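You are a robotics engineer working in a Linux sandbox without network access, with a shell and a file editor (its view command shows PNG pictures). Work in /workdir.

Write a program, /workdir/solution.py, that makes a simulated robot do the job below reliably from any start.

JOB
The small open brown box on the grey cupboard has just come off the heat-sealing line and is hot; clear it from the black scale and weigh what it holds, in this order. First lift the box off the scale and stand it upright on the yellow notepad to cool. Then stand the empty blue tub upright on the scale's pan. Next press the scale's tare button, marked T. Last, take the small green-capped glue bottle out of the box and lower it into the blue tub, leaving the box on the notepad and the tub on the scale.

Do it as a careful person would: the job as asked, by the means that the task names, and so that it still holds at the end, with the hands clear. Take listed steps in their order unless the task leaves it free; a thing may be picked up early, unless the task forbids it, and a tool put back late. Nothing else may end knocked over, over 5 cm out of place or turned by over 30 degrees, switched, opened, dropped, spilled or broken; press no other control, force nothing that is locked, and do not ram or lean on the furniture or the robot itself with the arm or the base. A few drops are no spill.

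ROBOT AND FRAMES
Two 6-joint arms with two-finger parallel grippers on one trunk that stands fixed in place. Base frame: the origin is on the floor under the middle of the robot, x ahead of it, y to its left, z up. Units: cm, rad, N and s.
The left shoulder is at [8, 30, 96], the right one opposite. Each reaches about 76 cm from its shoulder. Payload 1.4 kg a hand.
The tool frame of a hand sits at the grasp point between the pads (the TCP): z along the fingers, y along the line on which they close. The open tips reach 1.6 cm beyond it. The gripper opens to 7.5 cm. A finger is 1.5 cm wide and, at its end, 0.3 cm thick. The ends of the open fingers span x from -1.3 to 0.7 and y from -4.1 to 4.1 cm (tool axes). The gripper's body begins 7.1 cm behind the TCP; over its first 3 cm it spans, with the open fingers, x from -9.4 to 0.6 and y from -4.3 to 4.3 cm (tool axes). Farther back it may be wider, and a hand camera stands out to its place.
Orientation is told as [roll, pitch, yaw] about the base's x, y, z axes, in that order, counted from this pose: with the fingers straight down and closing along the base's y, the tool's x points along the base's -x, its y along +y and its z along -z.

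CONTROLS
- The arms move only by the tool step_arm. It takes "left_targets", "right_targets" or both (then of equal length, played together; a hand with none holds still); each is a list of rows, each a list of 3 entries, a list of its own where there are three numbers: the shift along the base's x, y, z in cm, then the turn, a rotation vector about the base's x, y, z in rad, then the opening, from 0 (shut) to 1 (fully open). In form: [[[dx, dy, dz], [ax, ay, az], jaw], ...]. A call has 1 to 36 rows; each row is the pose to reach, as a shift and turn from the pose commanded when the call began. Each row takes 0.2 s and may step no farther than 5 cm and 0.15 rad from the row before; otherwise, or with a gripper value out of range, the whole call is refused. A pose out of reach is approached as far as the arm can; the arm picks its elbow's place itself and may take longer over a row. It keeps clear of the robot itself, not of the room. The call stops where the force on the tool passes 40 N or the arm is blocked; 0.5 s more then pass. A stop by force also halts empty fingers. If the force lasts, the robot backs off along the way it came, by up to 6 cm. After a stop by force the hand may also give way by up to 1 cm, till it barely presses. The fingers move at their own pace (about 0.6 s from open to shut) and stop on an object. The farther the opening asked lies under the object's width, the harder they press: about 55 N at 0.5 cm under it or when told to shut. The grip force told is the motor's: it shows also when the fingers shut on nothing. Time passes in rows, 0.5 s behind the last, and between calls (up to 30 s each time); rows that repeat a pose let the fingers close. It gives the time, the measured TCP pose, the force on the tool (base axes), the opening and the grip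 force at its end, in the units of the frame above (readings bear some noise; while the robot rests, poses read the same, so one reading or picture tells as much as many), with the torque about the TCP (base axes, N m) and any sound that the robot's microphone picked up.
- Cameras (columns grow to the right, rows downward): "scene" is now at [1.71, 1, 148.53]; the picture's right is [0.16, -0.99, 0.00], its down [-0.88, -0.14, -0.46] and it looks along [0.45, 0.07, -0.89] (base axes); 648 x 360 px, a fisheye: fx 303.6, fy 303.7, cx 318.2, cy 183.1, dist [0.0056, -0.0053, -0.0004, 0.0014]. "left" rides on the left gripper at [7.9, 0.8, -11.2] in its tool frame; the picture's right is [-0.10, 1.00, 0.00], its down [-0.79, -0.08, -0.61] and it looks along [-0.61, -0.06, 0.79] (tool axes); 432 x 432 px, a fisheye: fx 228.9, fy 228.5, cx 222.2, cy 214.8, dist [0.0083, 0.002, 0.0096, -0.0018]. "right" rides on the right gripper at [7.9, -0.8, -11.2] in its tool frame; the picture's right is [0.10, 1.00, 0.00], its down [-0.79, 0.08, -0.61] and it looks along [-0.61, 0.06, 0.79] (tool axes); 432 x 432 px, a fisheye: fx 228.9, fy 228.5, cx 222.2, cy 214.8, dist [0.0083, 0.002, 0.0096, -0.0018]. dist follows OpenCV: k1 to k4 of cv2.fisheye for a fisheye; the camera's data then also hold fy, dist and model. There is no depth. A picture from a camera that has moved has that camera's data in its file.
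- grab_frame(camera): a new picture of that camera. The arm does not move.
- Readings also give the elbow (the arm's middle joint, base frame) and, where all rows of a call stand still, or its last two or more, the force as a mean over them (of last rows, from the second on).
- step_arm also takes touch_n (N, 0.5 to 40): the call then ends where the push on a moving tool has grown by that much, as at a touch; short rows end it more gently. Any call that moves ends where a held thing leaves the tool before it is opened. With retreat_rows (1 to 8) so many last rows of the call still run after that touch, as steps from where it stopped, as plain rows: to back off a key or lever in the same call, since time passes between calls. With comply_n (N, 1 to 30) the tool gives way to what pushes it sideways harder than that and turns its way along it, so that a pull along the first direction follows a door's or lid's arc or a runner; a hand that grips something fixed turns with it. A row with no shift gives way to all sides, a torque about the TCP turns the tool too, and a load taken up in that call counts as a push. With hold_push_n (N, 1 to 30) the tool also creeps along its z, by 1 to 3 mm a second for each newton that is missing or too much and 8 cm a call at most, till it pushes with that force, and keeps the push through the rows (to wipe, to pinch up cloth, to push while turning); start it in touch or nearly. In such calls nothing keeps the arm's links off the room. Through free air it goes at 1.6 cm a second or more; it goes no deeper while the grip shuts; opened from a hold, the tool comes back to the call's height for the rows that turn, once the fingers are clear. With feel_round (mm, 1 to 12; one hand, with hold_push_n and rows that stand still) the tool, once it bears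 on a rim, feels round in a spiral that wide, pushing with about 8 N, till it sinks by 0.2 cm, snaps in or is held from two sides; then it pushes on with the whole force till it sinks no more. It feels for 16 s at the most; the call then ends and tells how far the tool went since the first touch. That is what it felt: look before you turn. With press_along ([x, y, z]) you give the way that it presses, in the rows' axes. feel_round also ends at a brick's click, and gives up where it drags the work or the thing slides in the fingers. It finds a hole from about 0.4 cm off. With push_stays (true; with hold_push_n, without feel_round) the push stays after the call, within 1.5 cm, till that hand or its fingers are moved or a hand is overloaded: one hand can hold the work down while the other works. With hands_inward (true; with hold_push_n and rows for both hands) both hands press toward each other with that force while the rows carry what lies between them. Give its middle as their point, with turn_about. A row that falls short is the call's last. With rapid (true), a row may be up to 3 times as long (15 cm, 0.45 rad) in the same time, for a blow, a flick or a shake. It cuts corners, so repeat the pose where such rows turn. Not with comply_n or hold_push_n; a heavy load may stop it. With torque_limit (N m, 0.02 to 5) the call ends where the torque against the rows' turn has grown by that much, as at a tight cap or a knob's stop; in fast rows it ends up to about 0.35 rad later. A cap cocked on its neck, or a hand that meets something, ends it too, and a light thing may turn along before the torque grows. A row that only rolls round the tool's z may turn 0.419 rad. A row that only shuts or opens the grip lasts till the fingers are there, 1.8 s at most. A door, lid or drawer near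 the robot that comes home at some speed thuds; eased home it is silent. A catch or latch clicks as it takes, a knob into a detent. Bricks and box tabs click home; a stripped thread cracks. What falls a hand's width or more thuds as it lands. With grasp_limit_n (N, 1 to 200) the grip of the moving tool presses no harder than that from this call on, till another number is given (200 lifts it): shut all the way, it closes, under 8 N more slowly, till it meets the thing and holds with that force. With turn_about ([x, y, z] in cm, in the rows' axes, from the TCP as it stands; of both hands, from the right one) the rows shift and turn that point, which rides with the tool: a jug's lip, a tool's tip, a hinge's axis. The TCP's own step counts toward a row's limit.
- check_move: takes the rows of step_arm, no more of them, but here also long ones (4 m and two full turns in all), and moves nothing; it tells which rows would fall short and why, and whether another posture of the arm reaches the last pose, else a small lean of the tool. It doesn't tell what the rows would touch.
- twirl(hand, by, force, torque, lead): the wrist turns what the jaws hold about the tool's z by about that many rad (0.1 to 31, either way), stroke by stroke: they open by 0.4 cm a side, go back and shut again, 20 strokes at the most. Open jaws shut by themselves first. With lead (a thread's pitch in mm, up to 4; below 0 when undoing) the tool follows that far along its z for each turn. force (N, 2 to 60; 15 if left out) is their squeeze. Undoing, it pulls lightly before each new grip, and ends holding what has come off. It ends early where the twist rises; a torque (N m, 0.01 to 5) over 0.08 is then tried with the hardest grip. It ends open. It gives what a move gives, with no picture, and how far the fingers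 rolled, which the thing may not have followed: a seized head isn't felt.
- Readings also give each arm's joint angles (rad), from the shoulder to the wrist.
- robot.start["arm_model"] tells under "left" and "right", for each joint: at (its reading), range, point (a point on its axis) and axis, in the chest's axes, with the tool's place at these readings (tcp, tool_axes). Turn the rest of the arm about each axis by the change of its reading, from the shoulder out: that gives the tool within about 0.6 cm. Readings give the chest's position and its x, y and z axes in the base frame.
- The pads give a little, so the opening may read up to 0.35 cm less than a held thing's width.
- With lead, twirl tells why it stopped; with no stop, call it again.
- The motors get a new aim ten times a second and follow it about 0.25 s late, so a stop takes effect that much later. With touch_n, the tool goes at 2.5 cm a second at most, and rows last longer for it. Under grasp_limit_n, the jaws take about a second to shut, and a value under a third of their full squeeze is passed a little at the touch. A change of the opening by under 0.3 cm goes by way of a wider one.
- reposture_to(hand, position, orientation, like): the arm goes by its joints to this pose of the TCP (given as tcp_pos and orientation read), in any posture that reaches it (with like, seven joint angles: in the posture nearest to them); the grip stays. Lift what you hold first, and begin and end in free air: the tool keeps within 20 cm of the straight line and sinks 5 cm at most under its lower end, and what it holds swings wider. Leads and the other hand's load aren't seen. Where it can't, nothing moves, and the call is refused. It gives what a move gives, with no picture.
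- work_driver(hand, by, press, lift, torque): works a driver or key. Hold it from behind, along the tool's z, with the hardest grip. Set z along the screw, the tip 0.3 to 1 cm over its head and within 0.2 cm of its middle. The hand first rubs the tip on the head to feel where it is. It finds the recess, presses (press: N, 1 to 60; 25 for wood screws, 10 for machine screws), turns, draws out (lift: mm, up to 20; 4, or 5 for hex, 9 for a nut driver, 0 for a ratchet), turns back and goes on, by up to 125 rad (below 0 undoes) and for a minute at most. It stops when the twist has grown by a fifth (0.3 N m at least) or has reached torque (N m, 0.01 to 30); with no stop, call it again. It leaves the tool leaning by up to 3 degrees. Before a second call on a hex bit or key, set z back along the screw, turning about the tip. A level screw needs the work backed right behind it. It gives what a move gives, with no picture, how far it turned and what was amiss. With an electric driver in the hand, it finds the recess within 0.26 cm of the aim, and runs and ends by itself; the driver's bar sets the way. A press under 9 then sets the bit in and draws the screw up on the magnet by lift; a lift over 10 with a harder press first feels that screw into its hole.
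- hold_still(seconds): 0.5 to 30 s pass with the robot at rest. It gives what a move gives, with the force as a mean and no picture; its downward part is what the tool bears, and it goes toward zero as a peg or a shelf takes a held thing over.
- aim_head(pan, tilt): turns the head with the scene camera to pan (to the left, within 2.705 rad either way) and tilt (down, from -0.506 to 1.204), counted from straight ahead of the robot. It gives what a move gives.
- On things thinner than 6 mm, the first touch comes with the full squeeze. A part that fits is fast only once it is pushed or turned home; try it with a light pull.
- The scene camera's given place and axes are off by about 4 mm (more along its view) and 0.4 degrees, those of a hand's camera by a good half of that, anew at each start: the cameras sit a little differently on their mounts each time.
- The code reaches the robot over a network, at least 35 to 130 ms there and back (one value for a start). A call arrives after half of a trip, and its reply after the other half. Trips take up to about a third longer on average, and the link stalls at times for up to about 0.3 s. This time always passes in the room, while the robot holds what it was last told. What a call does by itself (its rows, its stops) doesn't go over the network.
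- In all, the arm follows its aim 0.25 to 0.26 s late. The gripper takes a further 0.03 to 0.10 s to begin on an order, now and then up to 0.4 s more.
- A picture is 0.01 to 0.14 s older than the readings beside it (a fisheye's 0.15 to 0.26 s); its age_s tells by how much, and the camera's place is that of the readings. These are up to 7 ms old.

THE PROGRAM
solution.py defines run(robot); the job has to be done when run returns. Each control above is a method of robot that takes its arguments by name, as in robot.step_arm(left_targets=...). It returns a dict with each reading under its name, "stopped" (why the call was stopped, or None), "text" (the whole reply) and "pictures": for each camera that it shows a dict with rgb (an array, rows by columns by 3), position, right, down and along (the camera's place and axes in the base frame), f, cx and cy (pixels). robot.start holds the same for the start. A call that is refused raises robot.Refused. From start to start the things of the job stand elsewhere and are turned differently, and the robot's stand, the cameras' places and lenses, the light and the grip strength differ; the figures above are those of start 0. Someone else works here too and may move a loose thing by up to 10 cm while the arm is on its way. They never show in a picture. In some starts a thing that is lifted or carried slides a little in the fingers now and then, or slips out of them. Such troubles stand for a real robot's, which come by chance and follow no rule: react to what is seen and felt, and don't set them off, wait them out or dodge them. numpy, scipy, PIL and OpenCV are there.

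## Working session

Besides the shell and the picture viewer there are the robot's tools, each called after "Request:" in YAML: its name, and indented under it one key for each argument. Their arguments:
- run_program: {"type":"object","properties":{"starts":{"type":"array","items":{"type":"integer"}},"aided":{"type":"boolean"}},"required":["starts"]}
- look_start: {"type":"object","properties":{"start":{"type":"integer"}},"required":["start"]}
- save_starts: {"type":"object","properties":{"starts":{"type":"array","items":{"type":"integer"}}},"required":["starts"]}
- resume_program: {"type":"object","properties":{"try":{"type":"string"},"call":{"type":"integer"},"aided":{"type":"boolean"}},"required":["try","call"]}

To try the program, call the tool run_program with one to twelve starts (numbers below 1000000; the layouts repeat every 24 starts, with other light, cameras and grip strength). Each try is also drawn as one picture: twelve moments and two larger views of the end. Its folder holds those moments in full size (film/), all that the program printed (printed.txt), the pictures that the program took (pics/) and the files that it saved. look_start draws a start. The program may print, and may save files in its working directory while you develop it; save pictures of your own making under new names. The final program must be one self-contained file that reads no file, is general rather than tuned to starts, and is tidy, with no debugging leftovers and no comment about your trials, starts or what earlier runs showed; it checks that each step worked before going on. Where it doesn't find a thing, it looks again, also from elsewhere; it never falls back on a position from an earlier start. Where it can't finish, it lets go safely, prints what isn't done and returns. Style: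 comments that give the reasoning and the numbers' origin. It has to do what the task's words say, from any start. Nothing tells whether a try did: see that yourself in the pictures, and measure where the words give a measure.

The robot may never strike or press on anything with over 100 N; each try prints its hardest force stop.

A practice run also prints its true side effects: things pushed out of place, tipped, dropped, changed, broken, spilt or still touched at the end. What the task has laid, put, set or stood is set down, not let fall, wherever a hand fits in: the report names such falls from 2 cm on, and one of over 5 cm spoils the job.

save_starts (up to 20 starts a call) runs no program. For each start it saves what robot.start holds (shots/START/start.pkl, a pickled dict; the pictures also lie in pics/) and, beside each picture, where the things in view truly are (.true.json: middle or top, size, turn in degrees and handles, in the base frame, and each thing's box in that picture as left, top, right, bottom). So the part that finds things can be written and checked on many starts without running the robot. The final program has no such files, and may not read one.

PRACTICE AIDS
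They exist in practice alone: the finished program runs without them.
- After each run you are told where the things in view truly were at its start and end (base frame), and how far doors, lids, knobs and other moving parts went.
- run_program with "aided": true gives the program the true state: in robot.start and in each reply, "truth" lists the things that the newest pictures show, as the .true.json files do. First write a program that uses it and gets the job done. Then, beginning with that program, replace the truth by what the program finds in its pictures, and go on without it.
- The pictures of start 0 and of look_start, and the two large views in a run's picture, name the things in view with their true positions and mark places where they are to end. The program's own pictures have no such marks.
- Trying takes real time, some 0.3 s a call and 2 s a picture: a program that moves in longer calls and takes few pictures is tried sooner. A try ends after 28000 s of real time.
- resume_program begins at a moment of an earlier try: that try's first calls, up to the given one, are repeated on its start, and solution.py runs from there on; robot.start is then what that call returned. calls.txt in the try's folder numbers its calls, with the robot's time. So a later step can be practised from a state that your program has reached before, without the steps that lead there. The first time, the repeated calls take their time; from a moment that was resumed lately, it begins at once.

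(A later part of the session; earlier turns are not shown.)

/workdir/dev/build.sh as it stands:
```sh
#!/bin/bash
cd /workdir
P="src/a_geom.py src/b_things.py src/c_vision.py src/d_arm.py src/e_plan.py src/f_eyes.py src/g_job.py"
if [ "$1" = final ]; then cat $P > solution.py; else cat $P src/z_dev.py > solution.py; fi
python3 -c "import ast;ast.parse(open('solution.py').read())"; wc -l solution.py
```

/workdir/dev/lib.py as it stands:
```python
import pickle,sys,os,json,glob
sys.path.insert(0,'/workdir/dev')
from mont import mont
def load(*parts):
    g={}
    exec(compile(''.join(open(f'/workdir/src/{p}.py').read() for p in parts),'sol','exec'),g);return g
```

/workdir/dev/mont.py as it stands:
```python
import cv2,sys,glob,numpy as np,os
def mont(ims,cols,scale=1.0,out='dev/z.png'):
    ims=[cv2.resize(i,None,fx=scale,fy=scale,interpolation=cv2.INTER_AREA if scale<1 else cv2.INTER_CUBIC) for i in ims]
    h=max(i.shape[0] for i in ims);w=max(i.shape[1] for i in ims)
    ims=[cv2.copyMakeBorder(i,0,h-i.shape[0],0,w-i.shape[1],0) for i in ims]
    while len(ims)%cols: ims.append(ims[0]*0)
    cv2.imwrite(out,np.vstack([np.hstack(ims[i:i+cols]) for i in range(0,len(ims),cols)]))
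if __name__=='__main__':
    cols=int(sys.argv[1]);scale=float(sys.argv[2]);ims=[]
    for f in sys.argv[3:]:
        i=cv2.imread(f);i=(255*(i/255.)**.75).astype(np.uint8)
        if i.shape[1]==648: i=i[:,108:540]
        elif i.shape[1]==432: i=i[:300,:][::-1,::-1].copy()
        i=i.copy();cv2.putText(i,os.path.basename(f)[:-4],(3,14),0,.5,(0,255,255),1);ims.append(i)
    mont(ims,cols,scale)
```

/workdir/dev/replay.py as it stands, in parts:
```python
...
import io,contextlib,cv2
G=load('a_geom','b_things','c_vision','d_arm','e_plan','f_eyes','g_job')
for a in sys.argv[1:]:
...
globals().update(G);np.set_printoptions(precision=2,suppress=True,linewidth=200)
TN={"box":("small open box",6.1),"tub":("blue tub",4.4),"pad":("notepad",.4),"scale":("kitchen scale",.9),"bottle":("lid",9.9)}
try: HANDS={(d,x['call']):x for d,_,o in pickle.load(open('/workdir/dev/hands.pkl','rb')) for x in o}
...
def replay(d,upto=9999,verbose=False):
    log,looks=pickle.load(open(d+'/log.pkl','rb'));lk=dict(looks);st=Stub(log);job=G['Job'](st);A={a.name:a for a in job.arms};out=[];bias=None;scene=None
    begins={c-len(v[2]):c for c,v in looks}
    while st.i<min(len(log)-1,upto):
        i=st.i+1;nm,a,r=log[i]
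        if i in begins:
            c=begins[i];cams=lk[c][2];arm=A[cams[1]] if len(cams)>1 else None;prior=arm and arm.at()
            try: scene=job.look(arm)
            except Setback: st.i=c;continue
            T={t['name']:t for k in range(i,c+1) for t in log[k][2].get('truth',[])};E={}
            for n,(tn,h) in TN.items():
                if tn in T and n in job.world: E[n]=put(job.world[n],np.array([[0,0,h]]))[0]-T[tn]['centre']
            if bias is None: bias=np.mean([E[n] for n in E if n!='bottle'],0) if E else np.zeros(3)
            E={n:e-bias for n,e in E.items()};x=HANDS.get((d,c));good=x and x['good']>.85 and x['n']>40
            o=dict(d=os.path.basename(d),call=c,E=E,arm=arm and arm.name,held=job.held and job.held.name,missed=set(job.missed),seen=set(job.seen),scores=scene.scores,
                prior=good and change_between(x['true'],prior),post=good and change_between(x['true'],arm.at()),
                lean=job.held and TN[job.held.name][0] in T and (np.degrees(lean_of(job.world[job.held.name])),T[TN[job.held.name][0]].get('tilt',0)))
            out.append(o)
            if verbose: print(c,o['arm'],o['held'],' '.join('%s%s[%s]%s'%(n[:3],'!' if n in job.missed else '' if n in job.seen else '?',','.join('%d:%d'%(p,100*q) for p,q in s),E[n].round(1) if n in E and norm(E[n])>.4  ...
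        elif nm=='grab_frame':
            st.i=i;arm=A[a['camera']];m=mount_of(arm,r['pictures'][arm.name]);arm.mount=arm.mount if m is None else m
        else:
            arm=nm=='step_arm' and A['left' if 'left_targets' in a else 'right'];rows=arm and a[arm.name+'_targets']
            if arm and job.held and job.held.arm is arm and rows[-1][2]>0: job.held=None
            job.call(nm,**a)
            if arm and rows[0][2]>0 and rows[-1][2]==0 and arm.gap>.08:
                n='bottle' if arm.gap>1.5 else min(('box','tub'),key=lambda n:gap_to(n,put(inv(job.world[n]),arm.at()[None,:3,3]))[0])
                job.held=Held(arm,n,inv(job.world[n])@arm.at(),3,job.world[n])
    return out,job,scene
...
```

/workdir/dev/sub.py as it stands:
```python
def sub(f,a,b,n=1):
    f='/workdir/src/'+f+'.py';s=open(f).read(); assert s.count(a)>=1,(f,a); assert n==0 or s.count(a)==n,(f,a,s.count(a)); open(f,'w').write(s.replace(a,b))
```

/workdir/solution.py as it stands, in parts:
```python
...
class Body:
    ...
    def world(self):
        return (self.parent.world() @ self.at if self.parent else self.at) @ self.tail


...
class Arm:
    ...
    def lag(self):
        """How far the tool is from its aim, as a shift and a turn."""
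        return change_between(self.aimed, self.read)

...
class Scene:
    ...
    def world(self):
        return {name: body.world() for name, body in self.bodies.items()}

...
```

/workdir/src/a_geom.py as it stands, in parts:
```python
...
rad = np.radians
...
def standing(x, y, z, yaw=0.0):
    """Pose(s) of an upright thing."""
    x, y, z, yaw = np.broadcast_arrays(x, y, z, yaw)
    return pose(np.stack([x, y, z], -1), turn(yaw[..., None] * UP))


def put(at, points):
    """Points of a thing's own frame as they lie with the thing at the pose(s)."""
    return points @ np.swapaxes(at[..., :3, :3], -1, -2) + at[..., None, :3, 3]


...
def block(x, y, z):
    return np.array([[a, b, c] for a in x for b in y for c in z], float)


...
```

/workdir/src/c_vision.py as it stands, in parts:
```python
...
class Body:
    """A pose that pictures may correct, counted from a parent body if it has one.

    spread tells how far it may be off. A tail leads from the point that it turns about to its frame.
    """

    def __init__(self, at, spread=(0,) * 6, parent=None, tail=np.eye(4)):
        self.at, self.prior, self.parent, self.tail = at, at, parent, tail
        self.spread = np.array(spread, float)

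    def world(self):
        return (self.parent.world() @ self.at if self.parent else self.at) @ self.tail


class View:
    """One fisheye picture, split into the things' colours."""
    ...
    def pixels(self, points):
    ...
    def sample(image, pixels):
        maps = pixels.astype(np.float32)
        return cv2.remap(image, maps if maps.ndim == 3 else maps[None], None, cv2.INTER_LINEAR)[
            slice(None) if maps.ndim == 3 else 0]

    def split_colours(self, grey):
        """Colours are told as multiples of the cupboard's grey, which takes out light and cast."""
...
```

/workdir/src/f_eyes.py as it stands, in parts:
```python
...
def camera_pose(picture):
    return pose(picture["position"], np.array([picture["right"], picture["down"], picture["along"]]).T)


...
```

```bash
cd /workdir/dev && export OMP_NUM_THREADS=1 && cat > sclev.py <<'E'
from lib import *
G=load('a_geom','b_things','c_vision','d_arm','e_plan','f_eyes','g_job');globals().update(G)
np.set_printoptions(precision=2,suppress=True,linewidth=200)
rows=[]
for d in sorted(glob.glob('/workdir/runs/*/log.pkl')):
    try: log,looks=pickle.load(open(d,'rb'))
    except Exception: continue
    if not isinstance(log,list): continue
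    fr=[(nm,a,r) for nm,a,r in log if nm=='grab_frame' and a['camera']=='scene']
    if not fr: continue
    r=fr[0][2];T={t['name']:t for t in r.get('truth',[])}
    if 'kitchen scale' not in T: continue
    p=r['pictures']['scene'];v=View(p,Body(camera_pose(p)));v.split_colours(None)
    s=T['kitchen scale'];at=standing(*s['centre'][:2],82,rad(s['yaw']+90))
    pts=np.vstack([block(np.linspace(-6,9.5,12),[-7.3,7.3],[1.8]),block([9.8],np.linspace(-7,7,12),[1.8])])
    val=(v.sample(cv2.GaussianBlur(v.rgb,(0,0),.6),v.pixels(put(at,pts)))/v.grey).max(1)
    rows.append((np.percentile(val,30),np.percentile(val,60),d.split('/')[-2],v.grey))
rows.sort(key=lambda x:-x[0])
for x in rows[:8]+rows[-3:]: print(np.round(x[:2],2),x[2],x[3])
print(len(rows))
E
python3 sclev.py
```

```text
[0.35 0.4 ] 019_start324 [106.   112.19 119.37]
[0.32 0.34] 023_start420 [ 76.66  91.77 107.19]
[0.32 0.33] 013_start108 [ 86.15  97.39 104.79]
[0.32 0.33] 014_start108 [ 86.15  97.39 104.79]
[0.31 0.33] 022_start410 [ 96.09 106.   117.43]
[0.31 0.33] 011_start0 [ 94.61 102.85 112.94]
[0.31 0.33] 010_start0 [ 94.76 102.97 113.  ]
[0.3  0.33] 012_start2 [78.28 85.88 92.17]
[0.31 0.33] 010_start0 [ 94.76 102.97 113.  ]
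[0.3  0.33] 012_start2 [78.28 85.88 92.17]
[0.3  0.32] 019_start314 [ 90.18  95.47 102.72]
9
```

```bash
cd /workdir/dev && export OMP_NUM_THREADS=1 && sed -i "s/r=fr\[0\]\[2\];T={t\['name'\]:t for t in r.get('truth',\[\])}/r=fr[0][2];T={t['name']:t for q in log for t in q[2].get('truth',[])}/" sclev.py && python3 sclev.py
```

```text
[0.78 1.  ] 011_start5 [ 88.88  95.96 103.89]
[0.75 1.02] 011_start4 [ 86.71  96.28 105.87]
[0.36 0.55] 022_start402 [ 94.38 101.39 110.4 ]
[0.36 0.38] 019_start325 [101.91 106.72 116.47]
[0.35 0.4 ] 019_start324 [106.   112.19 119.37]
[0.35 0.5 ] 014_start215 [ 84.9   95.88 105.95]
[0.35 0.37] 023_start415 [126.7  126.64 130.97]
[0.35 0.37] 013_start107 [83.7  87.79 87.6 ]
[0.3  0.32] 019_start314 [ 90.18  95.47 102.72]
[0.3  0.33] 022_start409 [79.32 83.81 90.76]
[0.3  0.32] 012_start18 [83.03 88.16 93.62]
82
```

```bash
cd /workdir/dev && export OMP_NUM_THREADS=1 && python3 replay.py 416 -v | cut -c1-170 | sed -n 10,24p; grep -n "^#1[0-4][0-9] " ../runs/023_start416/trace.txt | cut -c1-200
```

```text
prior tilt 
post tilt 
missed []
unseen in survey []
bottle lean err [0.71 1.34 1.44 1.49]
hand-view share {'box': [0.91, 0.95, 0.97, 0.97], 'tub': [0.58, 0.86, 0.97, 1.0], 'pad': [0.89, 0.93, 0.97, 0.99], 'scale': [0.96, 0.98, 0.99, 1.0], 'bottle': [0.78, 0.78
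26:#105 l dh0.7/1.1 tub[37:86,99:97](0.2 0.1 -0.0) lag[-0.2 -0.1  0.3] off[-3.31 -1.1   4.82]/10
28:#112 - tub[48:100](-0.2 -0.1 -0.0)
29:#116 l dh0.7/1.1 tub[24:100,119:98](-0.2 -0.1 0.0) lag[-0.   0.1  0.4] off[-4.15  8.54  9.13]/92
31:#122 l dh0.3/1.1 tub[37:100,163:29](-0.2 -0.1 -0.0) lag[-0.2 -0.3  0.2] off[-3.25 -0.42  4.34]/1
32:#128 l dh0.5/0.7 tub[34:91,168:91](0.7 0.3 -0.0) lag[0.  0.2 0.4] off[-2.69 -0.84  2.5 ]/1
33:#136 l dh0.6/0.2 tub[28:42,291:85](0.7 0.3 -0.0) lag[-0.   0.2  0.7] off[-0.36 -0.75 -0.26]/1
34:#143 l dh1.3/0.8 tub[30:100,290:84](0.7 0.4 -0.6 tilt2) lag[-0.3 -0.1 -2.6] off[-0.16 -0.21 -0.26]/1 HELD z81.56 lean1.8 gap0.27 slid0.5/2
```

```bash
cd /workdir/dev && python3 - <<'E'
from sub import sub
sub('a_geom','import contextlib\n','''"""Clears a hot box off a scale and weighs the bottle in it, in a tub that has been tared.

The things' shapes are known, so their poses come from fitting their outlines to the head's and a
hand's pictures. The same fit tells where the hand truly is, which its motors read some degrees off.
After every step, and after every setback, the job looks again and does the first of the task's
four steps that is still open. Lengths are in cm and angles in rad, in the base frame.
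"""
import contextlib
''')
sub('g_job','''            print("   lower %.2f lag %.2f" % (self.world[name][2, 3] - goal[2, 3], arm.lag()[2]))
''','')
sub('g_job','''        print("   width", width)
''','')
sub('g_job','''            print("   press", -off.round(2), arm.lag()[:3].round(1))
''','')
sub('g_job','''                print("DONE")
''','''                print("Done: the box is on the notepad, and the bottle is in the tub on the tared scale.")
''')
sub('g_job','''        """Shows the scale and its surroundings to a hand's camera from a safe distance."""''',
 '''        """Shows a hand's camera the scale from a safe distance or, till that is found, the top straight ahead."""''')
sub('c_vision','''            "scale": (np.maximum(np.maximum(r, g), b) < 0.54) & (b > 0.55 * r) & (b < 1.6 * g + 0.04),
''','''            # The black plate has about 0.35 of the grey's brightness, a shadow beside it 0.6 or more.
            "scale": (np.maximum(np.maximum(r, g), b) < 0.54) & (b > 0.55 * r) & (b < 1.6 * g + 0.04),
''')
E
./build.sh final; cd ..; grep -n "print(" solution.py; awk 'length>125' solution.py | wc -l; grep -n -i -E "trial|\bstart [0-9]|earlier|run [0-9]|debug|truth|todo|open\(" solution.py; python3 -m pyflakes solution.py 2>&1 | head
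```

```text
1661 solution.py
1264:            print(f"The {name} has slipped out of the fingers.")
1504:            print(f"The {name} has sunk to the fingertips; it is put back for a new grip.")
1631:            print("Setback:", reason)
1645:        print("Not done: " + "; ".join(STEPS[step] for step in self.left) + ".")
1653:                print("Done: the box is on the notepad, and the bottle is in the tub on the tared scale.")
0
python3.13: No module named pyflakes
```

```bash
cd /workdir/dev && export OMP_NUM_THREADS=1 && python3 - <<'E'
from sub import sub
sub('c_vision',"brightness, a shadow beside it 0.6 or more.","brightness, and a shadow beside it about 0.6.")
E
./build.sh final && cp -r ../src ../src_old6 && (python3 mock.py 3 | tail -2)
```

```text
1661 solution.py
Done: the box is on the notepad, and the bottle is in the tub on the tared scale.
END box margin 1.0 tub margin 0.6 tare 45 bottle in tub calls 151 62s
```

Request:
run_program:
  starts: [504,505,506,507,508,509,510,511,512,513,514,515]

```text
start 504: the program ran to its end; ended at 434 s after 277 calls; force stops 0; side effects: none; picture: runs/024_start504/film.png
truly, at the start (base frame, cm): small open box middle [64.8, 18.0, 89.9], turned 0.0 degrees; notepad middle [66.7, -15.0, 82.4], turned 114.0 degrees; blue tub middle [75.6, 35.2, 86.4], turned 95.0 degrees; kitchen scale pan top [64.8, 18.0, 83.8], turned -90.0 degrees; kitchen scale tare button middle [54.4, 12.5, 83.9], slid to -0.0 (shut 0.0, open 0.2); label backing sheet middle [57.0, 31.0, 82.0], turned 0.0 degrees; shipping label middle [57.0, 28.3, 82.0], turned 0.0 degrees; shipping label middle [57.0, 33.7, 82.0], turned 0.0 degrees; crossed-out label middle [57.0, 39.1, 82.0], turned 0.0 degrees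; kitchen scale middle [63.0, 18.0, 82.9], turned -90.0 degrees; lid middle [64.8, 18.0, 94.0], turned 0.0 degrees; left grey cupboard door middle [47.7, 47.3, 65.0], turned to 0.0 degrees (shut 0.0, open 108.0); right grey cupboard door middle [47.7, -7.3, 65.0], turned to 0.0 degrees (shut 0.0, open 108.0)
truly, at the end (base frame, cm): small open box middle [59.4, -17.4, 88.9], turned -66.0 degrees; notepad middle [66.7, -15.0, 82.4], turned 114.0 degrees; blue tub middle [65.5, 17.7, 88.2], turned 90.0 degrees; kitchen scale pan top [64.8, 18.0, 83.8], turned -90.0 degrees; kitchen scale tare button middle [54.4, 12.5, 83.9], slid to -0.0 (shut 0.0, open 0.2); glue bottle middle [66.0, 17.8, 89.5], turned -39.0 degrees; blue tray top [65.5, 17.7, 84.2], turned 90.0 degrees; crossed-out label middle [57.0, 39.1, 82.0], turned 0.0 degrees; shipping label middle [57.0, 33.7, 82.0], turned 0.0 degrees; label backing sheet middle [57.0, 31.0, 82.0], turned 0.0 degrees; shipping label middle [57.0, 28.3, 82.0], turned 0.0 degrees; lid middle [66.0, 17.8, 94.1], turned -39.0 degrees; left grey cupboard door middle [47.7, 47.3, 65.0], turned to 0.0 degrees (shut 0.0, open 108.0)
truly, parts that move: kitchen scale tare button slides from 0 (shut) to 2 (open) mm: -0 at the start, -0 to 2 on the way, -0 at the end; left grey cupboard door turns from 0 (shut) to 108 (open) degrees: 0 at the start, 0 to 0 on the way, 0 at the end; right grey cupboard door turns from 0 (shut) to 108 (open) degrees: 0 at the start, 0 to 0 on the way, 0 at the end
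Done: the box is on the notepad, and the bottle is in the tub on the tared scale.

start 505: the program ran to its end; ended at 338 s after 225 calls; force stops 0; side effects: none; picture: runs/024_start505/film.png
truly, at the start (base frame, cm): small open box middle [64.8, 11.5, 89.9], turned 0.0 degrees; notepad middle [65.1, -25.2, 82.4], turned 103.0 degrees; blue tub middle [69.1, 40.1, 86.4], turned -142.0 degrees; kitchen scale pan top [64.8, 11.5, 83.8], turned -90.0 degrees; kitchen scale tare button middle [54.4, 6.0, 83.9], slid to -0.0 (shut 0.0, open 0.2); glue bottle middle [64.8, 11.5, 89.4], turned 0.0 degrees; blue tray top [69.1, 40.1, 82.4], turned -142.0 degrees; shipping label middle [57.0, 28.7, 82.0], turned 0.0 degrees; crossed-out label middle [57.0, 34.1, 82.1], turned 0.0 degrees; label backing sheet middle [57.0, 26.0, 82.0], turned 0.0 degrees; shipping label middle [57.0, 23.3, 82.0], turned 0.0 degrees; left grey cupboard door middle [47.7, 42.3, 65.0], turned to 0.0 degrees (shut 0.0, open 108.0); right grey cupboard door middle [47.7, -12.3, 65.0], turned to 0.0 degrees (shut 0.0, open 108.0); kitchen scale middle [63.0, 11.5, 82.9], turned -90.0 degrees; lid middle [64.8, 11.5, 94.0], turned 0.0 degrees; sponge middle [64.5, 65.8, 83.6]
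truly, at the end (base frame, cm): small open box middle [65.3, -25.4, 88.9], turned 3.0 degrees; notepad middle [65.1, -25.2, 82.4], turned 103.0 degrees; blue tub middle [65.4, 11.3, 88.2], turned -180.0 degrees; kitchen scale pan top [64.8, 11.5, 83.8], turned -90.0 degrees; kitchen scale tare button middle [54.4, 6.0, 83.9], slid to -0.0 (shut 0.0, open 0.2); glue bottle middle [62.4, 10.9, 89.5], turned 31.0 degrees; blue tray top [65.4, 11.4, 84.2], turned -180.0 degrees; crossed-out label middle [57.0, 34.1, 82.0], turned 0.0 degrees; shipping label middle [57.0, 28.7, 82.0], turned 0.0 degrees; label backing sheet middle [57.0, 26.0, 82.0], turned 0.0 degrees; shipping label middle [57.0, 23.3, 82.0], turned 0.0 degrees; sponge middle [64.5, 65.8, 83.6]
truly, parts that move: kitchen scale tare button slides from 0 (shut) to 2 (open) mm: -0 at the start, -0 to 2 on the way, -0 at the end; left grey cupboard door turns from 0 (shut) to 108 (open) degrees: 0 at the start, 0 to 0 on the way, 0 at the end; right grey cupboard door turns from 0 (shut) to 108 (open) degrees: 0 at the start, 0 to 0 on the way, 0 at the end
Done: the box is on the notepad, and the bottle is in the tub on the tared scale.

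start 506: the program ran to its end; ended at 309 s after 213 calls; force stops 0; side effects: none; picture: runs/024_start506/film.png
truly, at the start (base frame, cm): small open box middle [64.8, 23.8, 89.9], turned 0.0 degrees; notepad middle [68.1, -11.5, 82.4], turned 179.0 degrees; blue tub middle [72.1, 42.2, 86.4], turned -89.0 degrees; kitchen scale pan top [64.8, 23.8, 83.8], turned -90.0 degrees; kitchen scale tare button middle [54.4, 18.3, 83.9], slid to -0.0 (shut 0.0, open 0.2); glue bottle middle [64.8, 23.8, 89.4], turned 0.0 degrees; shipping label middle [57.0, 33.3, 82.0], turned 0.0 degrees; label backing sheet middle [57.0, 36.0, 82.0], turned 0.0 degrees; shipping label middle [57.0, 38.7, 82.0], turned 0.0 degrees; crossed-out label middle [57.0, 44.1, 82.0], turned 0.0 degrees; kitchen scale middle [63.0, 23.8, 82.9], turned -90.0 degrees; lid middle [64.8, 23.8, 94.0], turned 0.0 degrees; left grey cupboard door middle [47.7, 52.3, 65.0], turned to 0.0 degrees (shut 0.0, open 108.0); right grey cupboard door middle [47.7, -2.3, 65.0], turned to 0.0 degrees (shut 0.0, open 108.0)
truly, at the end (base frame, cm): small open box middle [66.5, -3.4, 88.9], turned -12.0 degrees; notepad middle [68.1, -11.5, 82.4], turned 179.0 degrees; blue tub middle [65.3, 23.9, 88.2], turned -91.0 degrees; kitchen scale pan top [64.8, 23.8, 83.8], turned -90.0 degrees; kitchen scale tare button middle [54.4, 18.3, 83.9], slid to -0.0 (shut 0.0, open 0.2); glue bottle middle [65.8, 23.9, 89.5], turned -2.0 degrees; blue tray top [65.3, 23.9, 84.2], turned -91.0 degrees; crossed-out label middle [57.0, 44.1, 82.0], turned 0.0 degrees; shipping label middle [57.0, 38.7, 82.0], turned 0.0 degrees; label backing sheet middle [57.0, 36.0, 82.0], turned 0.0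 degrees; shipping label middle [57.0, 33.3, 82.0], turned 0.0 degrees; lid middle [65.8, 23.9, 94.1], turned -2.0 degrees; kitchen scale middle [63.0, 23.8, 82.9], turned -90.0 degrees; left grey cupboard door middle [47.7, 52.3, 65.0], turned to 0.0 degrees (shut 0.0, open 108.0)
truly, parts that move: kitchen scale tare button slides from 0 (shut) to 2 (open) mm: -0 at the start, -0 to 2 on the way, -0 at the end; left grey cupboard door turns from 0 (shut) to 108 (open) degrees: 0 at the start, 0 to 0 on the way, 0 at the end; right grey cupboard door turns from 0 (shut) to 108 (open) degrees: 0 at the start, 0 to 0 on the way, 0 at the end
Done: the box is on the notepad, and the bottle is in the tub on the tared scale.

start 507: the program ran to its end; ended at 446 s after 266 calls; force stops 0; side effects: none; picture: runs/024_start507/film.png
truly, at the start (base frame, cm): small open box middle [69.8, 18.6, 89.9], turned 0.0 degrees; notepad middle [73.2, -12.7, 82.4], turned 12.0 degrees; blue tub middle [75.3, 41.0, 86.4], turned -29.0 degrees; kitchen scale pan top [69.8, 18.6, 83.8], turned -90.0 degrees; kitchen scale tare button middle [59.4, 13.1, 83.9], slid to -0.0 (shut 0.0, open 0.2); shipping label middle [62.0, 27.9, 82.1], turned 0.0 degrees; shipping label middle [62.0, 33.3, 82.1], turned 0.0 degrees; label backing sheet middle [62.0, 36.0, 82.0], turned 0.0 degrees; shipping label middle [62.0, 38.7, 82.1], turned 0.0 degrees; crossed-out label middle [62.0, 44.1, 82.1], turned 0.0 degrees; kitchen scale middle [68.0, 18.6, 82.9], turned -90.0 degrees; lid middle [69.8, 18.6, 94.0], turned 0.0 degrees; left grey cupboard door middle [52.7, 52.3, 65.0], turned to 0.0 degrees (shut 0.0, open 108.0); right grey cupboard door middle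 [52.7, -2.3, 65.0], turned to 0.0 degrees (shut 0.0, open 108.0)
truly, at the end (base frame, cm): small open box middle [68.5, -7.6, 88.9], turned -57.0 degrees; notepad middle [73.2, -12.7, 82.4], turned 12.0 degrees; blue tub middle [69.9, 18.9, 88.2], turned 0.0 degrees; kitchen scale pan top [69.8, 18.6, 83.8], turned -90.0 degrees; kitchen scale tare button middle [59.4, 13.1, 83.9], slid to -0.0 (shut 0.0, open 0.2); glue bottle middle [70.5, 18.8, 89.5], turned -50.0 degrees; blue tray top [69.9, 18.9, 84.2], turned 0.0 degrees; crossed-out label middle [62.0, 44.1, 82.1], turned 0.0 degrees; shipping label middle [62.0, 38.7, 82.1], turned 0.0 degrees; label backing sheet middle [62.0, 36.0, 82.0], turned 0.0 degrees; shipping label middle [62.0, 33.3, 82.1], turned 0.0 degrees; shipping label middle [62.0, 27.9, 82.1], turned 0.0 degrees
truly, parts that move: kitchen scale tare button slides from 0 (shut) to 2 (open) mm: -0 at the start, -0 to 2 on the way, -0 at the end; left grey cupboard door turns from 0 (shut) to 108 (open) degrees: 0 at the start, 0 to 0 on the way, 0 at the end; right grey cupboard door turns from 0 (shut) to 108 (open) degrees: 0 at the start, 0 to 0 on the way, 0 at the end
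Done: the box is on the notepad, and the bottle is in the tub on the tared scale.

start 508: the program ran to its end; ended at 341 s after 222 calls; force stops 0; side effects: none; picture: runs/024_start508/film.png
truly, at the start (base frame, cm): small open box middle [64.8, -4.1, 89.9], turned 0.0 degrees; notepad middle [62.4, -34.3, 82.4], turned 44.0 degrees; blue tub middle [74.3, 27.1, 86.4], turned 70.0 degrees; kitchen scale pan top [64.8, -4.1, 83.8], turned -90.0 degrees; kitchen scale tare button middle [54.4, -9.6, 83.9], slid to -0.0 (shut 0.0, open 0.2); glue bottle middle [64.8, -4.1, 89.4], turned 0.0 degrees; blue tray top [74.3, 27.1, 82.4], turned 70.0 degrees; crossed-out label middle [57.0, 19.1, 82.1], turned 0.0 degrees; shipping label middle [57.0, 13.7, 82.0], turned 0.0 degrees; right grey cupboard door middle [47.7, -27.3, 65.0], turned to 0.0 degrees (shut 0.0, open 108.0); left grey cupboard door middle [47.7, 27.3, 65.0], turned to 0.0 degrees (shut 0.0, open 108.0); label backing sheet middle [57.0, 11.0, 82.0], turned 0.0 degrees; shipping label middle [57.0, 8.3, 82.0], turned 0.0 degrees; sponge middle [64.5, 50.8, 83.6]; shipping label middle [57.0, 2.9, 82.0], turned 0.0 degrees; kitchen scale middle [63.0, -4.1, 82.9], turned -90.0 degrees
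truly, at the end (base frame, cm): small open box middle [62.4, -34.2, 88.9], turned -66.0 degrees; notepad middle [62.4, -34.3, 82.4], turned 44.0 degrees; blue tub middle [64.9, -3.9, 88.2], turned 38.0 degrees; kitchen scale pan top [64.8, -4.1, 83.8], turned -90.0 degrees; kitchen scale tare button middle [54.4, -9.6, 83.9], slid to -0.0 (shut 0.0, open 0.2); glue bottle middle [64.1, -4.7, 89.5], turned -72.0 degrees; blue tray top [64.9, -3.9, 84.2], turned 38.0 degrees; sponge middle [64.5, 50.8, 83.6]; right grey cupboard door middle [47.7, -27.3, 65.0], turned to 0.0 degrees (shut 0.0, open 108.0); crossed-out label middle [57.0, 19.1, 82.0], turned 0.0 degrees
truly, parts that move: kitchen scale tare button slides from 0 (shut) to 2 (open) mm: -0 at the start, -0 to 2 on the way, -0 at the end; right grey cupboard door turns from 0 (shut) to 108 (open) degrees: 0 at the start, 0 to 0 on the way, 0 at the end; left grey cupboard door turns from 0 (shut) to 108 (open) degrees: 0 at the start, 0 to 0 on the way, 0 at the end
Done: the box is on the notepad, and the bottle is in the tub on the tared scale.

start 509: the program ran to its end; ended at 338 s after 220 calls; force stops 0; side effects: none; picture: runs/024_start509/film.png
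truly, at the start (base frame, cm): small open box middle [64.8, 13.4, 89.9], turned 0.0 degrees; notepad middle [62.9, -12.6, 82.4], turned 96.0 degrees; blue tub middle [68.8, 36.1, 86.4], turned -72.0 degrees; kitchen scale pan top [64.8, 13.4, 83.8], turned -90.0 degrees; kitchen scale tare button middle [54.4, 7.9, 83.9], slid to -0.0 (shut 0.0, open 0.2); glue bottle middle [64.8, 13.4, 89.4], turned 0.0 degrees; blue tray top [68.8, 36.1, 82.4], turned -72.0 degrees; shipping label middle [57.0, 28.3, 82.1], turned 0.0 degrees; label backing sheet middle [57.0, 31.0, 82.0], turned 0.0 degrees; shipping label middle [57.0, 33.7, 82.1], turned 0.0 degrees; shipping label middle [57.0, 22.9, 82.1], turned 0.0 degrees; crossed-out label middle [57.0, 39.1, 82.1], turned 0.0 degrees; kitchen scale middle [63.0, 13.4, 82.9], turned -90.0 degrees; lid middle [64.8, 13.4, 94.0], turned 0.0 degrees; left grey cupboard door middle [47.7, 47.3, 65.0], turned to 0.0 degrees (shut 0.0, open 108.0); right grey cupboard door middle [47.7, -7.3, 65.0], turned to 0.0 degrees (shut 0.0, open 108.0)
truly, at the end (base frame, cm): small open box middle [58.0, -12.3, 88.9], turned -25.0 degrees; notepad middle [62.9, -12.6, 82.4], turned 96.0 degrees; blue tub middle [65.2, 13.2, 88.2], turned -91.0 degrees; kitchen scale pan top [64.8, 13.4, 83.8], turned -90.0 degrees; kitchen scale tare button middle [54.4, 7.9, 83.9], slid to -0.0 (shut 0.0, open 0.2); glue bottle middle [65.7, 13.1, 89.5], turned -12.0 degrees; blue tray top [65.2, 13.2, 84.2], turned -91.0 degrees; crossed-out label middle [57.0, 39.1, 82.1], turned 0.0 degrees; shipping label middle [57.0, 33.7, 82.1], turned 0.0 degrees; label backing sheet middle [57.0, 31.0, 82.0], turned 0.0 degrees; shipping label middle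 [57.0, 28.3, 82.1], turned 0.0 degrees; shipping label middle [57.0, 22.9, 82.1], turned 0.0 degrees; left grey cupboard door middle [47.7, 47.3, 65.0], turned to 0.0 degrees (shut 0.0, open 108.0)
truly, parts that move: kitchen scale tare button slides from 0 (shut) to 2 (open) mm: -0 at the start, -0 to 2 on the way, -0 at the end; left grey cupboard door turns from 0 (shut) to 108 (open) degrees: 0 at the start, 0 to 0 on the way, 0 at the end; right grey cupboard door turns from 0 (shut) to 108 (open) degrees: 0 at the start, 0 to 0 on the way, 0 at the end
Done: the box is on the notepad, and the bottle is in the tub on the tared scale.

start 510: the program ran to its end; ended at 339 s after 231 calls; force stops 0; side effects: none; picture: runs/024_start510/film.png
truly, at the start (base frame, cm): small open box middle [64.8, -3.3, 89.9], turned 0.0 degrees; notepad middle [79.0, -28.1, 82.4], turned 91.0 degrees; blue tub middle [71.8, 27.1, 86.4], turned 66.0 degrees; kitchen scale pan top [64.8, -3.3, 83.8], turned -90.0 degrees; kitchen scale tare button middle [54.4, -8.8, 83.9], slid to -0.0 (shut 0.0, open 0.2); glue bottle middle [64.8, -3.3, 89.4], turned 0.0 degrees; blue tray top [71.8, 27.1, 82.4], turned 66.0 degrees; crossed-out label middle [57.0, 19.1, 82.1], turned 0.0 degrees; shipping label middle [57.0, 13.7, 82.0], turned 0.0 degrees; right grey cupboard door middle [47.7, -27.3, 65.0], turned to 0.0 degrees (shut 0.0, open 108.0); left grey cupboard door middle [47.7, 27.3, 65.0], turned to 0.0 degrees (shut 0.0, open 108.0); label backing sheet middle [57.0, 11.0, 82.0], turned 0.0 degrees; shipping label middle [57.0, 8.3, 82.0], turned 0.0 degrees; shipping label middle [57.0, 2.9, 82.0], turned 0.0 degrees; sponge middle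 [64.5, 50.8, 83.6]; kitchen scale middle [63.0, -3.3, 82.9], turned -90.0 degrees
truly, at the end (base frame, cm): small open box middle [75.1, -28.2, 88.9], turned 0.0 degrees; notepad middle [79.0, -28.1, 82.4], turned 91.0 degrees; blue tub middle [65.2, -3.5, 88.2], turned 48.0 degrees; kitchen scale pan top [64.8, -3.3, 83.8], turned -90.0 degrees; kitchen scale tare button middle [54.4, -8.8, 83.9], slid to -0.0 (shut 0.0, open 0.2); glue bottle middle [65.6, -3.5, 89.5], turned 37.0 degrees; blue tray top [65.2, -3.5, 84.2], turned 48.0 degrees; sponge middle [64.5, 50.8, 83.6]; crossed-out label middle [57.0, 19.1, 82.0], turned 0.0 degrees; right grey cupboard door middle [47.7, -27.3, 65.0], turned to 0.0 degrees (shut 0.0, open 108.0); shipping label middle [57.0, 13.7, 82.0], turned 0.0 degrees
truly, parts that move: kitchen scale tare button slides from 0 (shut) to 2 (open) mm: -0 at the start, -0 to 2 on the way, -0 at the end; right grey cupboard door turns from 0 (shut) to 108 (open) degrees: 0 at the start, 0 to 0 on the way, 0 at the end; left grey cupboard door turns from 0 (shut) to 108 (open) degrees: 0 at the start, 0 to 0 on the way, 0 at the end
Done: the box is on the notepad, and the bottle is in the tub on the tared scale.

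start 511: the program ran to its end; ended at 486 s after 315 calls; force stops 0; side effects: none; picture: runs/024_start511/film.png
truly, at the start (base frame, cm): small open box middle [64.8, 12.6, 89.9], turned 0.0 degrees; notepad middle [64.3, -19.5, 82.4], turned 13.0 degrees; blue tub middle [74.7, 39.6, 86.4], turned -108.0 degrees; kitchen scale pan top [64.8, 12.6, 83.8], turned -90.0 degrees; kitchen scale tare button middle [54.4, 7.1, 83.9], slid to -0.0 (shut 0.0, open 0.2); glue bottle middle [64.8, 12.6, 89.4], turned 0.0 degrees; shipping label middle [57.0, 28.7, 82.0], turned 0.0 degrees; label backing sheet middle [57.0, 26.0, 82.0], turned 0.0 degrees; crossed-out label middle [57.0, 34.1, 82.0], turned 0.0 degrees; shipping label middle [57.0, 23.3, 82.0], turned 0.0 degrees; left grey cupboard door middle [47.7, 42.3, 65.0], turned to 0.0 degrees (shut 0.0, open 108.0); kitchen scale middle [63.0, 12.6, 82.9], turned -90.0 degrees; right grey cupboard door middle [47.7, -12.3, 65.0], turned to 0.0 degrees (shut 0.0, open 108.0); lid middle [64.8, 12.6, 94.0], turned 0.0 degrees; sponge middle [64.5, 65.8, 83.6]
truly, at the end (base frame, cm): small open box middle [61.2, -15.7, 88.9], turned -66.0 degrees; notepad middle [64.3, -19.5, 82.4], turned 13.0 degrees; blue tub middle [64.9, 13.0, 88.2], turned -90.0 degrees; kitchen scale pan top [64.8, 12.6, 83.8], turned -90.0 degrees; kitchen scale tare button middle [54.4, 7.1, 83.9], slid to -0.0 (shut 0.0, open 0.2); glue bottle middle [65.3, 13.1, 89.5], turned -41.0 degrees; blue tray top [64.9, 13.0, 84.2], turned -90.0 degrees; crossed-out label middle [57.0, 34.1, 82.0], turned 0.0 degrees; shipping label middle [57.0, 28.7, 82.0], turned 0.0 degrees; label backing sheet middle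 [57.0, 26.0, 82.0], turned 0.0 degrees; shipping label middle [57.0, 23.3, 82.0], turned 0.0 degrees; left grey cupboard door middle [47.7, 42.3, 65.0], turned to 0.0 degrees (shut 0.0, open 108.0); sponge middle [64.5, 65.8, 83.6]
truly, parts that move: kitchen scale tare button slides from 0 (shut) to 2 (open) mm: -0 at the start, -0 to 2 on the way, -0 at the end; left grey cupboard door turns from 0 (shut) to 108 (open) degrees: 0 at the start, 0 to 0 on the way, 0 at the end; right grey cupboard door turns from 0 (shut) to 108 (open) degrees: 0 at the start, 0 to 0 on the way, 0 at the end
The tub has slipped out of the fingers.
Setback: The left arm's move was cut short (None).
Done: the box is on the notepad, and the bottle is in the tub on the tared scale.

start 512: the program ran to its end; ended at 372 s after 230 calls; force stops 0; side effects: none; picture: runs/024_start512/film.png
truly, at the start (base frame, cm): small open box middle [64.8, 14.1, 89.9], turned 0.0 degrees; notepad middle [65.5, -19.0, 82.4], turned 1.0 degrees; blue tub middle [72.6, 37.2, 86.4], turned 140.0 degrees; kitchen scale pan top [64.8, 14.1, 83.8], turned -90.0 degrees; kitchen scale tare button middle [54.4, 8.6, 83.9], slid to -0.0 (shut 0.0, open 0.2); glue bottle middle [64.8, 14.1, 89.4], turned 0.0 degrees; blue tray top [72.6, 37.2, 82.4], turned 140.0 degrees; shipping label middle [57.0, 28.7, 82.0], turned 0.0 degrees; label backing sheet middle [57.0, 26.0, 82.0], turned 0.0 degrees; crossed-out label middle [57.0, 34.1, 82.0], turned 0.0 degrees; shipping label middle [57.0, 23.3, 82.0], turned 0.0 degrees; left grey cupboard door middle [47.7, 42.3, 65.0], turned to 0.0 degrees (shut 0.0, open 108.0); kitchen scale middle [63.0, 14.1, 82.9], turned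 -90.0 degrees; lid middle [64.8, 14.1, 94.0], turned 0.0 degrees; right grey cupboard door middle [47.7, -12.3, 65.0], turned to 0.0 degrees (shut 0.0, open 108.0); sponge middle [64.5, 65.8, 83.6]
truly, at the end (base frame, cm): small open box middle [63.2, -10.7, 88.9], turned -10.0 degrees; notepad middle [65.5, -19.0, 82.4], turned 1.0 degrees; blue tub middle [65.6, 14.1, 88.2], turned -179.0 degrees; kitchen scale pan top [64.8, 14.1, 83.8], turned -90.0 degrees; kitchen scale tare button middle [54.4, 8.6, 83.9], slid to -0.0 (shut 0.0, open 0.2); glue bottle middle [65.6, 13.7, 89.5], turned -45.0 degrees; blue tray top [65.6, 14.1, 84.2], turned -179.0 degrees; crossed-out label middle [57.0, 34.1, 82.0], turned 0.0 degrees; shipping label middle [57.0, 28.7, 82.0], turned 0.0 degrees; label backing sheet middle [57.0, 26.0, 82.0], turned 0.0 degrees; shipping label middle [57.0, 23.3, 82.0], turned 0.0 degrees; sponge middle [64.5, 65.8, 83.6]
truly, parts that move: kitchen scale tare button slides from 0 (shut) to 2 (open) mm: -0 at the start, -0 to 2 on the way, -0 at the end; left grey cupboard door turns from 0 (shut) to 108 (open) degrees: 0 at the start, 0 to 0 on the way, 0 at the end; right grey cupboard door turns from 0 (shut) to 108 (open) degrees: 0 at the start, 0 to 0 on the way, 0 at the end
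Done: the box is on the notepad, and the bottle is in the tub on the tared scale.

start 513: the program ran to its end; ended at 339 s after 217 calls; force stops 0; side effects: none; picture: runs/024_start513/film.png
truly, at the start (base frame, cm): small open box middle [64.8, 18.3, 89.9], turned 0.0 degrees; notepad middle [71.8, -8.6, 82.4], turned -109.0 degrees; blue tub middle [67.3, 41.6, 86.4], turned 113.0 degrees; kitchen scale pan top [64.8, 18.3, 83.8], turned -90.0 degrees; kitchen scale tare button middle [54.4, 12.8, 83.9], slid to -0.0 (shut 0.0, open 0.2); glue bottle middle [64.8, 18.3, 89.4], turned 0.0 degrees; blue tray top [67.3, 41.6, 82.4], turned 113.0 degrees; shipping label middle [57.0, 27.9, 82.1], turned 0.0 degrees; shipping label middle [57.0, 33.3, 82.1], turned 0.0 degrees; label backing sheet middle [57.0, 36.0, 82.0], turned 0.0 degrees; shipping label middle [57.0, 38.7, 82.1], turned 0.0 degrees; crossed-out label middle [57.0, 44.1, 82.1], turned 0.0 degrees; kitchen scale middle [63.0, 18.3, 82.9], turned -90.0 degrees; lid middle [64.8, 18.3, 94.0], turned 0.0 degrees; left grey cupboard door middle [47.7, 52.3, 65.0], turned to 0.0 degrees (shut 0.0, open 108.0); right grey cupboard door middle [47.7, -2.3, 65.0], turned to 0.0 degrees (shut 0.0, open 108.0)
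truly, at the end (base frame, cm): small open box middle [67.0, -2.4, 88.9], turned -19.0 degrees; notepad middle [71.8, -8.6, 82.4], turned -109.0 degrees; blue tub middle [65.8, 18.2, 88.2], turned 89.0 degrees; kitchen scale pan top [64.8, 18.3, 83.8], turned -90.0 degrees; kitchen scale tare button middle [54.4, 12.8, 83.9], slid to -0.0 (shut 0.0, open 0.2); glue bottle middle [65.8, 18.1, 89.5], turned -12.0 degrees; blue tray top [65.8, 18.2, 84.2], turned 89.0 degrees; crossed-out label middle [57.0, 44.1, 82.1], turned 0.0 degrees; shipping label middle [57.0, 38.7, 82.1], turned 0.0 degrees; label backing sheet middle [57.0, 36.0, 82.0], turned 0.0 degrees; shipping label middle [57.0, 33.3, 82.1], turned 0.0 degrees; shipping label middle [57.0, 27.9, 82.1], turned 0.0 degrees; lid middle [65.8, 18.1, 94.1], turned -12.0 degrees
truly, parts that move: kitchen scale tare button slides from 0 (shut) to 2 (open) mm: -0 at the start, -0 to 2 on the way, -0 at the end; left grey cupboard door turns from 0 (shut) to 108 (open) degrees: 0 at the start, 0 to 0 on the way, 0 at the end; right grey cupboard door turns from 0 (shut) to 108 (open) degrees: 0 at the start, 0 to 0 on the way, 0 at the end
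Done: the box is on the notepad, and the bottle is in the tub on the tared scale.

start 514: the program ran to its end; ended at 462 s after 294 calls; force stops 0; side effects: none; picture: runs/024_start514/film.png
truly, at the start (base frame, cm): small open box middle [64.8, 12.7, 89.9], turned 0.0 degrees; notepad middle [74.1, -10.6, 82.4], turned -84.0 degrees; blue tub middle [72.8, 40.7, 86.4], turned -138.0 degrees; kitchen scale pan top [64.8, 12.7, 83.8], turned -90.0 degrees; kitchen scale tare button middle [54.4, 7.2, 83.9], slid to -0.0 (shut 0.0, open 0.2); glue bottle middle [64.8, 12.7, 89.4], turned 0.0 degrees; label backing sheet middle [57.0, 31.0, 82.0], turned 0.0 degrees; shipping label middle [57.0, 28.3, 82.1], turned 0.0 degrees; shipping label middle [57.0, 33.7, 82.1], turned 0.0 degrees; shipping label middle [57.0, 22.9, 82.1], turned 0.0 degrees; crossed-out label middle [57.0, 39.1, 82.1], turned 0.0 degrees; kitchen scale middle [63.0, 12.7, 82.9], turned -90.0 degrees; left grey cupboard door middle [47.7, 47.3, 65.0], turned to 0.0 degrees (shut 0.0, open 108.0); lid middle [64.8, 12.7, 93.9], turned 0.0 degrees; right grey cupboard door middle [47.7, -7.3, 65.0], turned to 0.0 degrees (shut 0.0, open 108.0)
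truly, at the end (base frame, cm): small open box middle [69.0, -11.9, 88.9], turned -32.0 degrees; notepad middle [74.1, -10.6, 82.4], turned -84.0 degrees; blue tub middle [65.5, 12.6, 88.2], turned 179.0 degrees; kitchen scale pan top [64.8, 12.7, 83.8], turned -90.0 degrees; kitchen scale tare button middle [54.4, 7.2, 83.9], slid to -0.0 (shut 0.0, open 0.2); glue bottle middle [64.4, 12.8, 89.5], turned -4.0 degrees; blue tray top [65.5, 12.6, 84.2], turned 179.0 degrees; crossed-out label middle [57.0, 39.1, 82.1], turned 0.0 degrees; shipping label middle [57.0, 33.7, 82.1], turned 0.0 degrees; label backing sheet middle [57.0, 31.0, 82.0], turned 0.0 degrees; shipping label middle [57.0, 28.3, 82.1], turned 0.0 degrees; shipping label middle [57.0, 22.9, 82.1], turned 0.0 degrees; left grey cupboard door middle [47.7, 47.3, 65.0], turned to 0.0 degrees (shut 0.0, open 108.0)
truly, parts that move: kitchen scale tare button slides from 0 (shut) to 2 (open) mm: -0 at the start, -0 to 2 on the way, -0 at the end; left grey cupboard door turns from 0 (shut) to 108 (open) degrees: 0 at the start, 0 to 0 on the way, 0 at the end; right grey cupboard door turns from 0 (shut) to 108 (open) degrees: 0 at the start, 0 to 0 on the way, 0 at the end
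Done: the box is on the notepad, and the bottle is in the tub on the tared scale.

start 515: the program ran to its end; ended at 488 s after 335 calls; force stops 0; side effects: none; picture: runs/024_start515/film.png
truly, at the start (base frame, cm): small open box middle [64.8, 14.7, 89.9], turned 0.0 degrees; notepad middle [76.5, -10.8, 82.4], turned -96.0 degrees; blue tub middle [68.8, 43.9, 86.4], turned -7.0 degrees; kitchen scale pan top [64.8, 14.7, 83.8], turned -90.0 degrees; kitchen scale tare button middle [54.4, 9.2, 83.9], slid to -0.0 (shut 0.0, open 0.2); glue bottle middle [64.8, 14.7, 89.4], turned 0.0 degrees; blue tray top [68.8, 43.9, 82.4], turned -7.0 degrees; label backing sheet middle [57.0, 31.0, 82.0], turned 0.0 degrees; shipping label middle [57.0, 28.3, 82.0], turned 0.0 degrees; shipping label middle [57.0, 33.7, 82.1], turned 0.0 degrees; shipping label middle [57.0, 22.9, 82.0], turned 0.0 degrees; crossed-out label middle [57.0, 39.1, 82.1], turned 0.0 degrees; kitchen scale middle [63.0, 14.7, 82.9], turned -90.0 degrees; lid middle [64.8, 14.7, 94.0], turned 0.0 degrees; left grey cupboard door middle [47.7, 47.3, 65.0], turned to 0.0 degrees (shut 0.0, open 108.0); right grey cupboard door middle [47.7, -7.3, 65.0], turned to 0.0 degrees (shut 0.0, open 108.0)
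truly, at the end (base frame, cm): small open box middle [71.9, -12.7, 88.9], turned 5.0 degrees; notepad middle [76.5, -10.8, 82.4], turned -96.0 degrees; blue tub middle [65.4, 15.1, 88.2], turned 2.0 degrees; kitchen scale pan top [64.8, 14.7, 83.8], turned -90.0 degrees; kitchen scale tare button middle [54.4, 9.2, 83.9], slid to -0.0 (shut 0.0, open 0.2); glue bottle middle [65.6, 15.3, 89.5], turned 53.0 degrees; blue tray top [65.4, 15.1, 84.2], turned 2.0 degrees; crossed-out label middle [57.0, 39.1, 82.1], turned 0.0 degrees; shipping label middle [57.0, 33.7, 82.0], turned 0.0 degrees; label backing sheet middle [57.0, 31.0, 82.0], turned 0.0 degrees; shipping label middle [57.0, 28.3, 82.0], turned 0.0 degrees; shipping label middle [57.0, 22.9, 82.0], turned 0.0 degrees
truly, parts that move: kitchen scale tare button slides from 0 (shut) to 2 (open) mm: -0 at the start, -0 to 2 on the way, -0 at the end; left grey cupboard door turns from 0 (shut) to 108 (open) degrees: 0 at the start, 0 to 0 on the way, 0 at the end; right grey cupboard door turns from 0 (shut) to 108 (open) degrees: 0 at the start, 0 to 0 on the way, 0 at the end
Done: the box is on the notepad, and the bottle is in the tub on the tared scale.
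```

View /workdir/runs/024_start511/film.png

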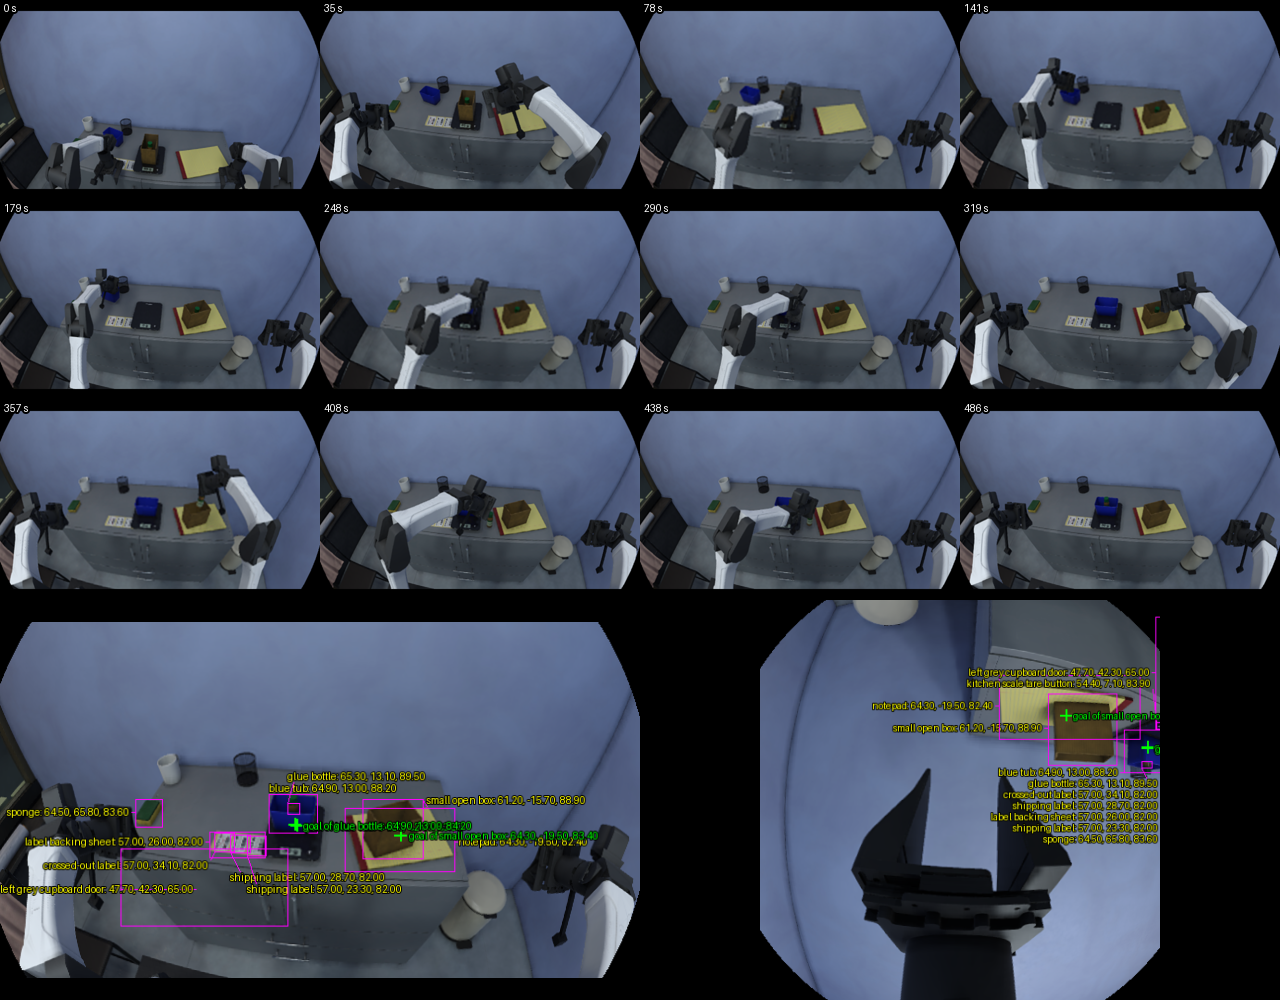

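```bash
cd /workdir/runs/024_start511 && ls && ls pics | head -8 && ls pics | wc -l && sed -n 95,135p calls.txt | cut -c1-220
```

```text
calls.txt
film
film.png
pics
printed.txt
solution.py
000_left.json
000_left.png
000_right.json
000_right.png
000_scene.json
000_scene.png
009_scene.json
009_scene.png
180
95 162.4 s grab_frame
96 162.5 s grab_frame
97 164.1 s step_arm
98 165.7 s step_arm
99 166.9 s step_arm
100 168.1 s step_arm
101 169.2 s hold_still
102 169.3 s grab_frame
103 169.4 s grab_frame
104 172.6 s step_arm
105 174.6 s step_arm
106 177.4 s step_arm
107 178.5 s hold_still
108 178.6 s grab_frame
109 178.7 s grab_frame
110 180.9 s step_arm
111 182.9 s step_arm
112 183.8 s step_arm
113 184.8 s step_arm
114 186.0 s step_arm
115 187.1 s step_arm
116 191.3 s step_arm
117 192.4 s hold_still
118 192.5 s grab_frame
119 197.0 s step_arm
120 200.9 s step_arm
121 202.0 s hold_still
122 202.1 s grab_frame
123 202.2 s grab_frame
124 209.9 s step_arm
125 211.0 s hold_still
126 211.1 s grab_frame
127 211.2 s grab_frame
128 212.9 s step_arm
129 214.1 s step_arm
130 215.5 s step_arm
131 216.7 s step_arm
132 217.8 s hold_still
133 217.9 s grab_frame
134 218.0 s grab_frame
135 219.6 s step_arm
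```

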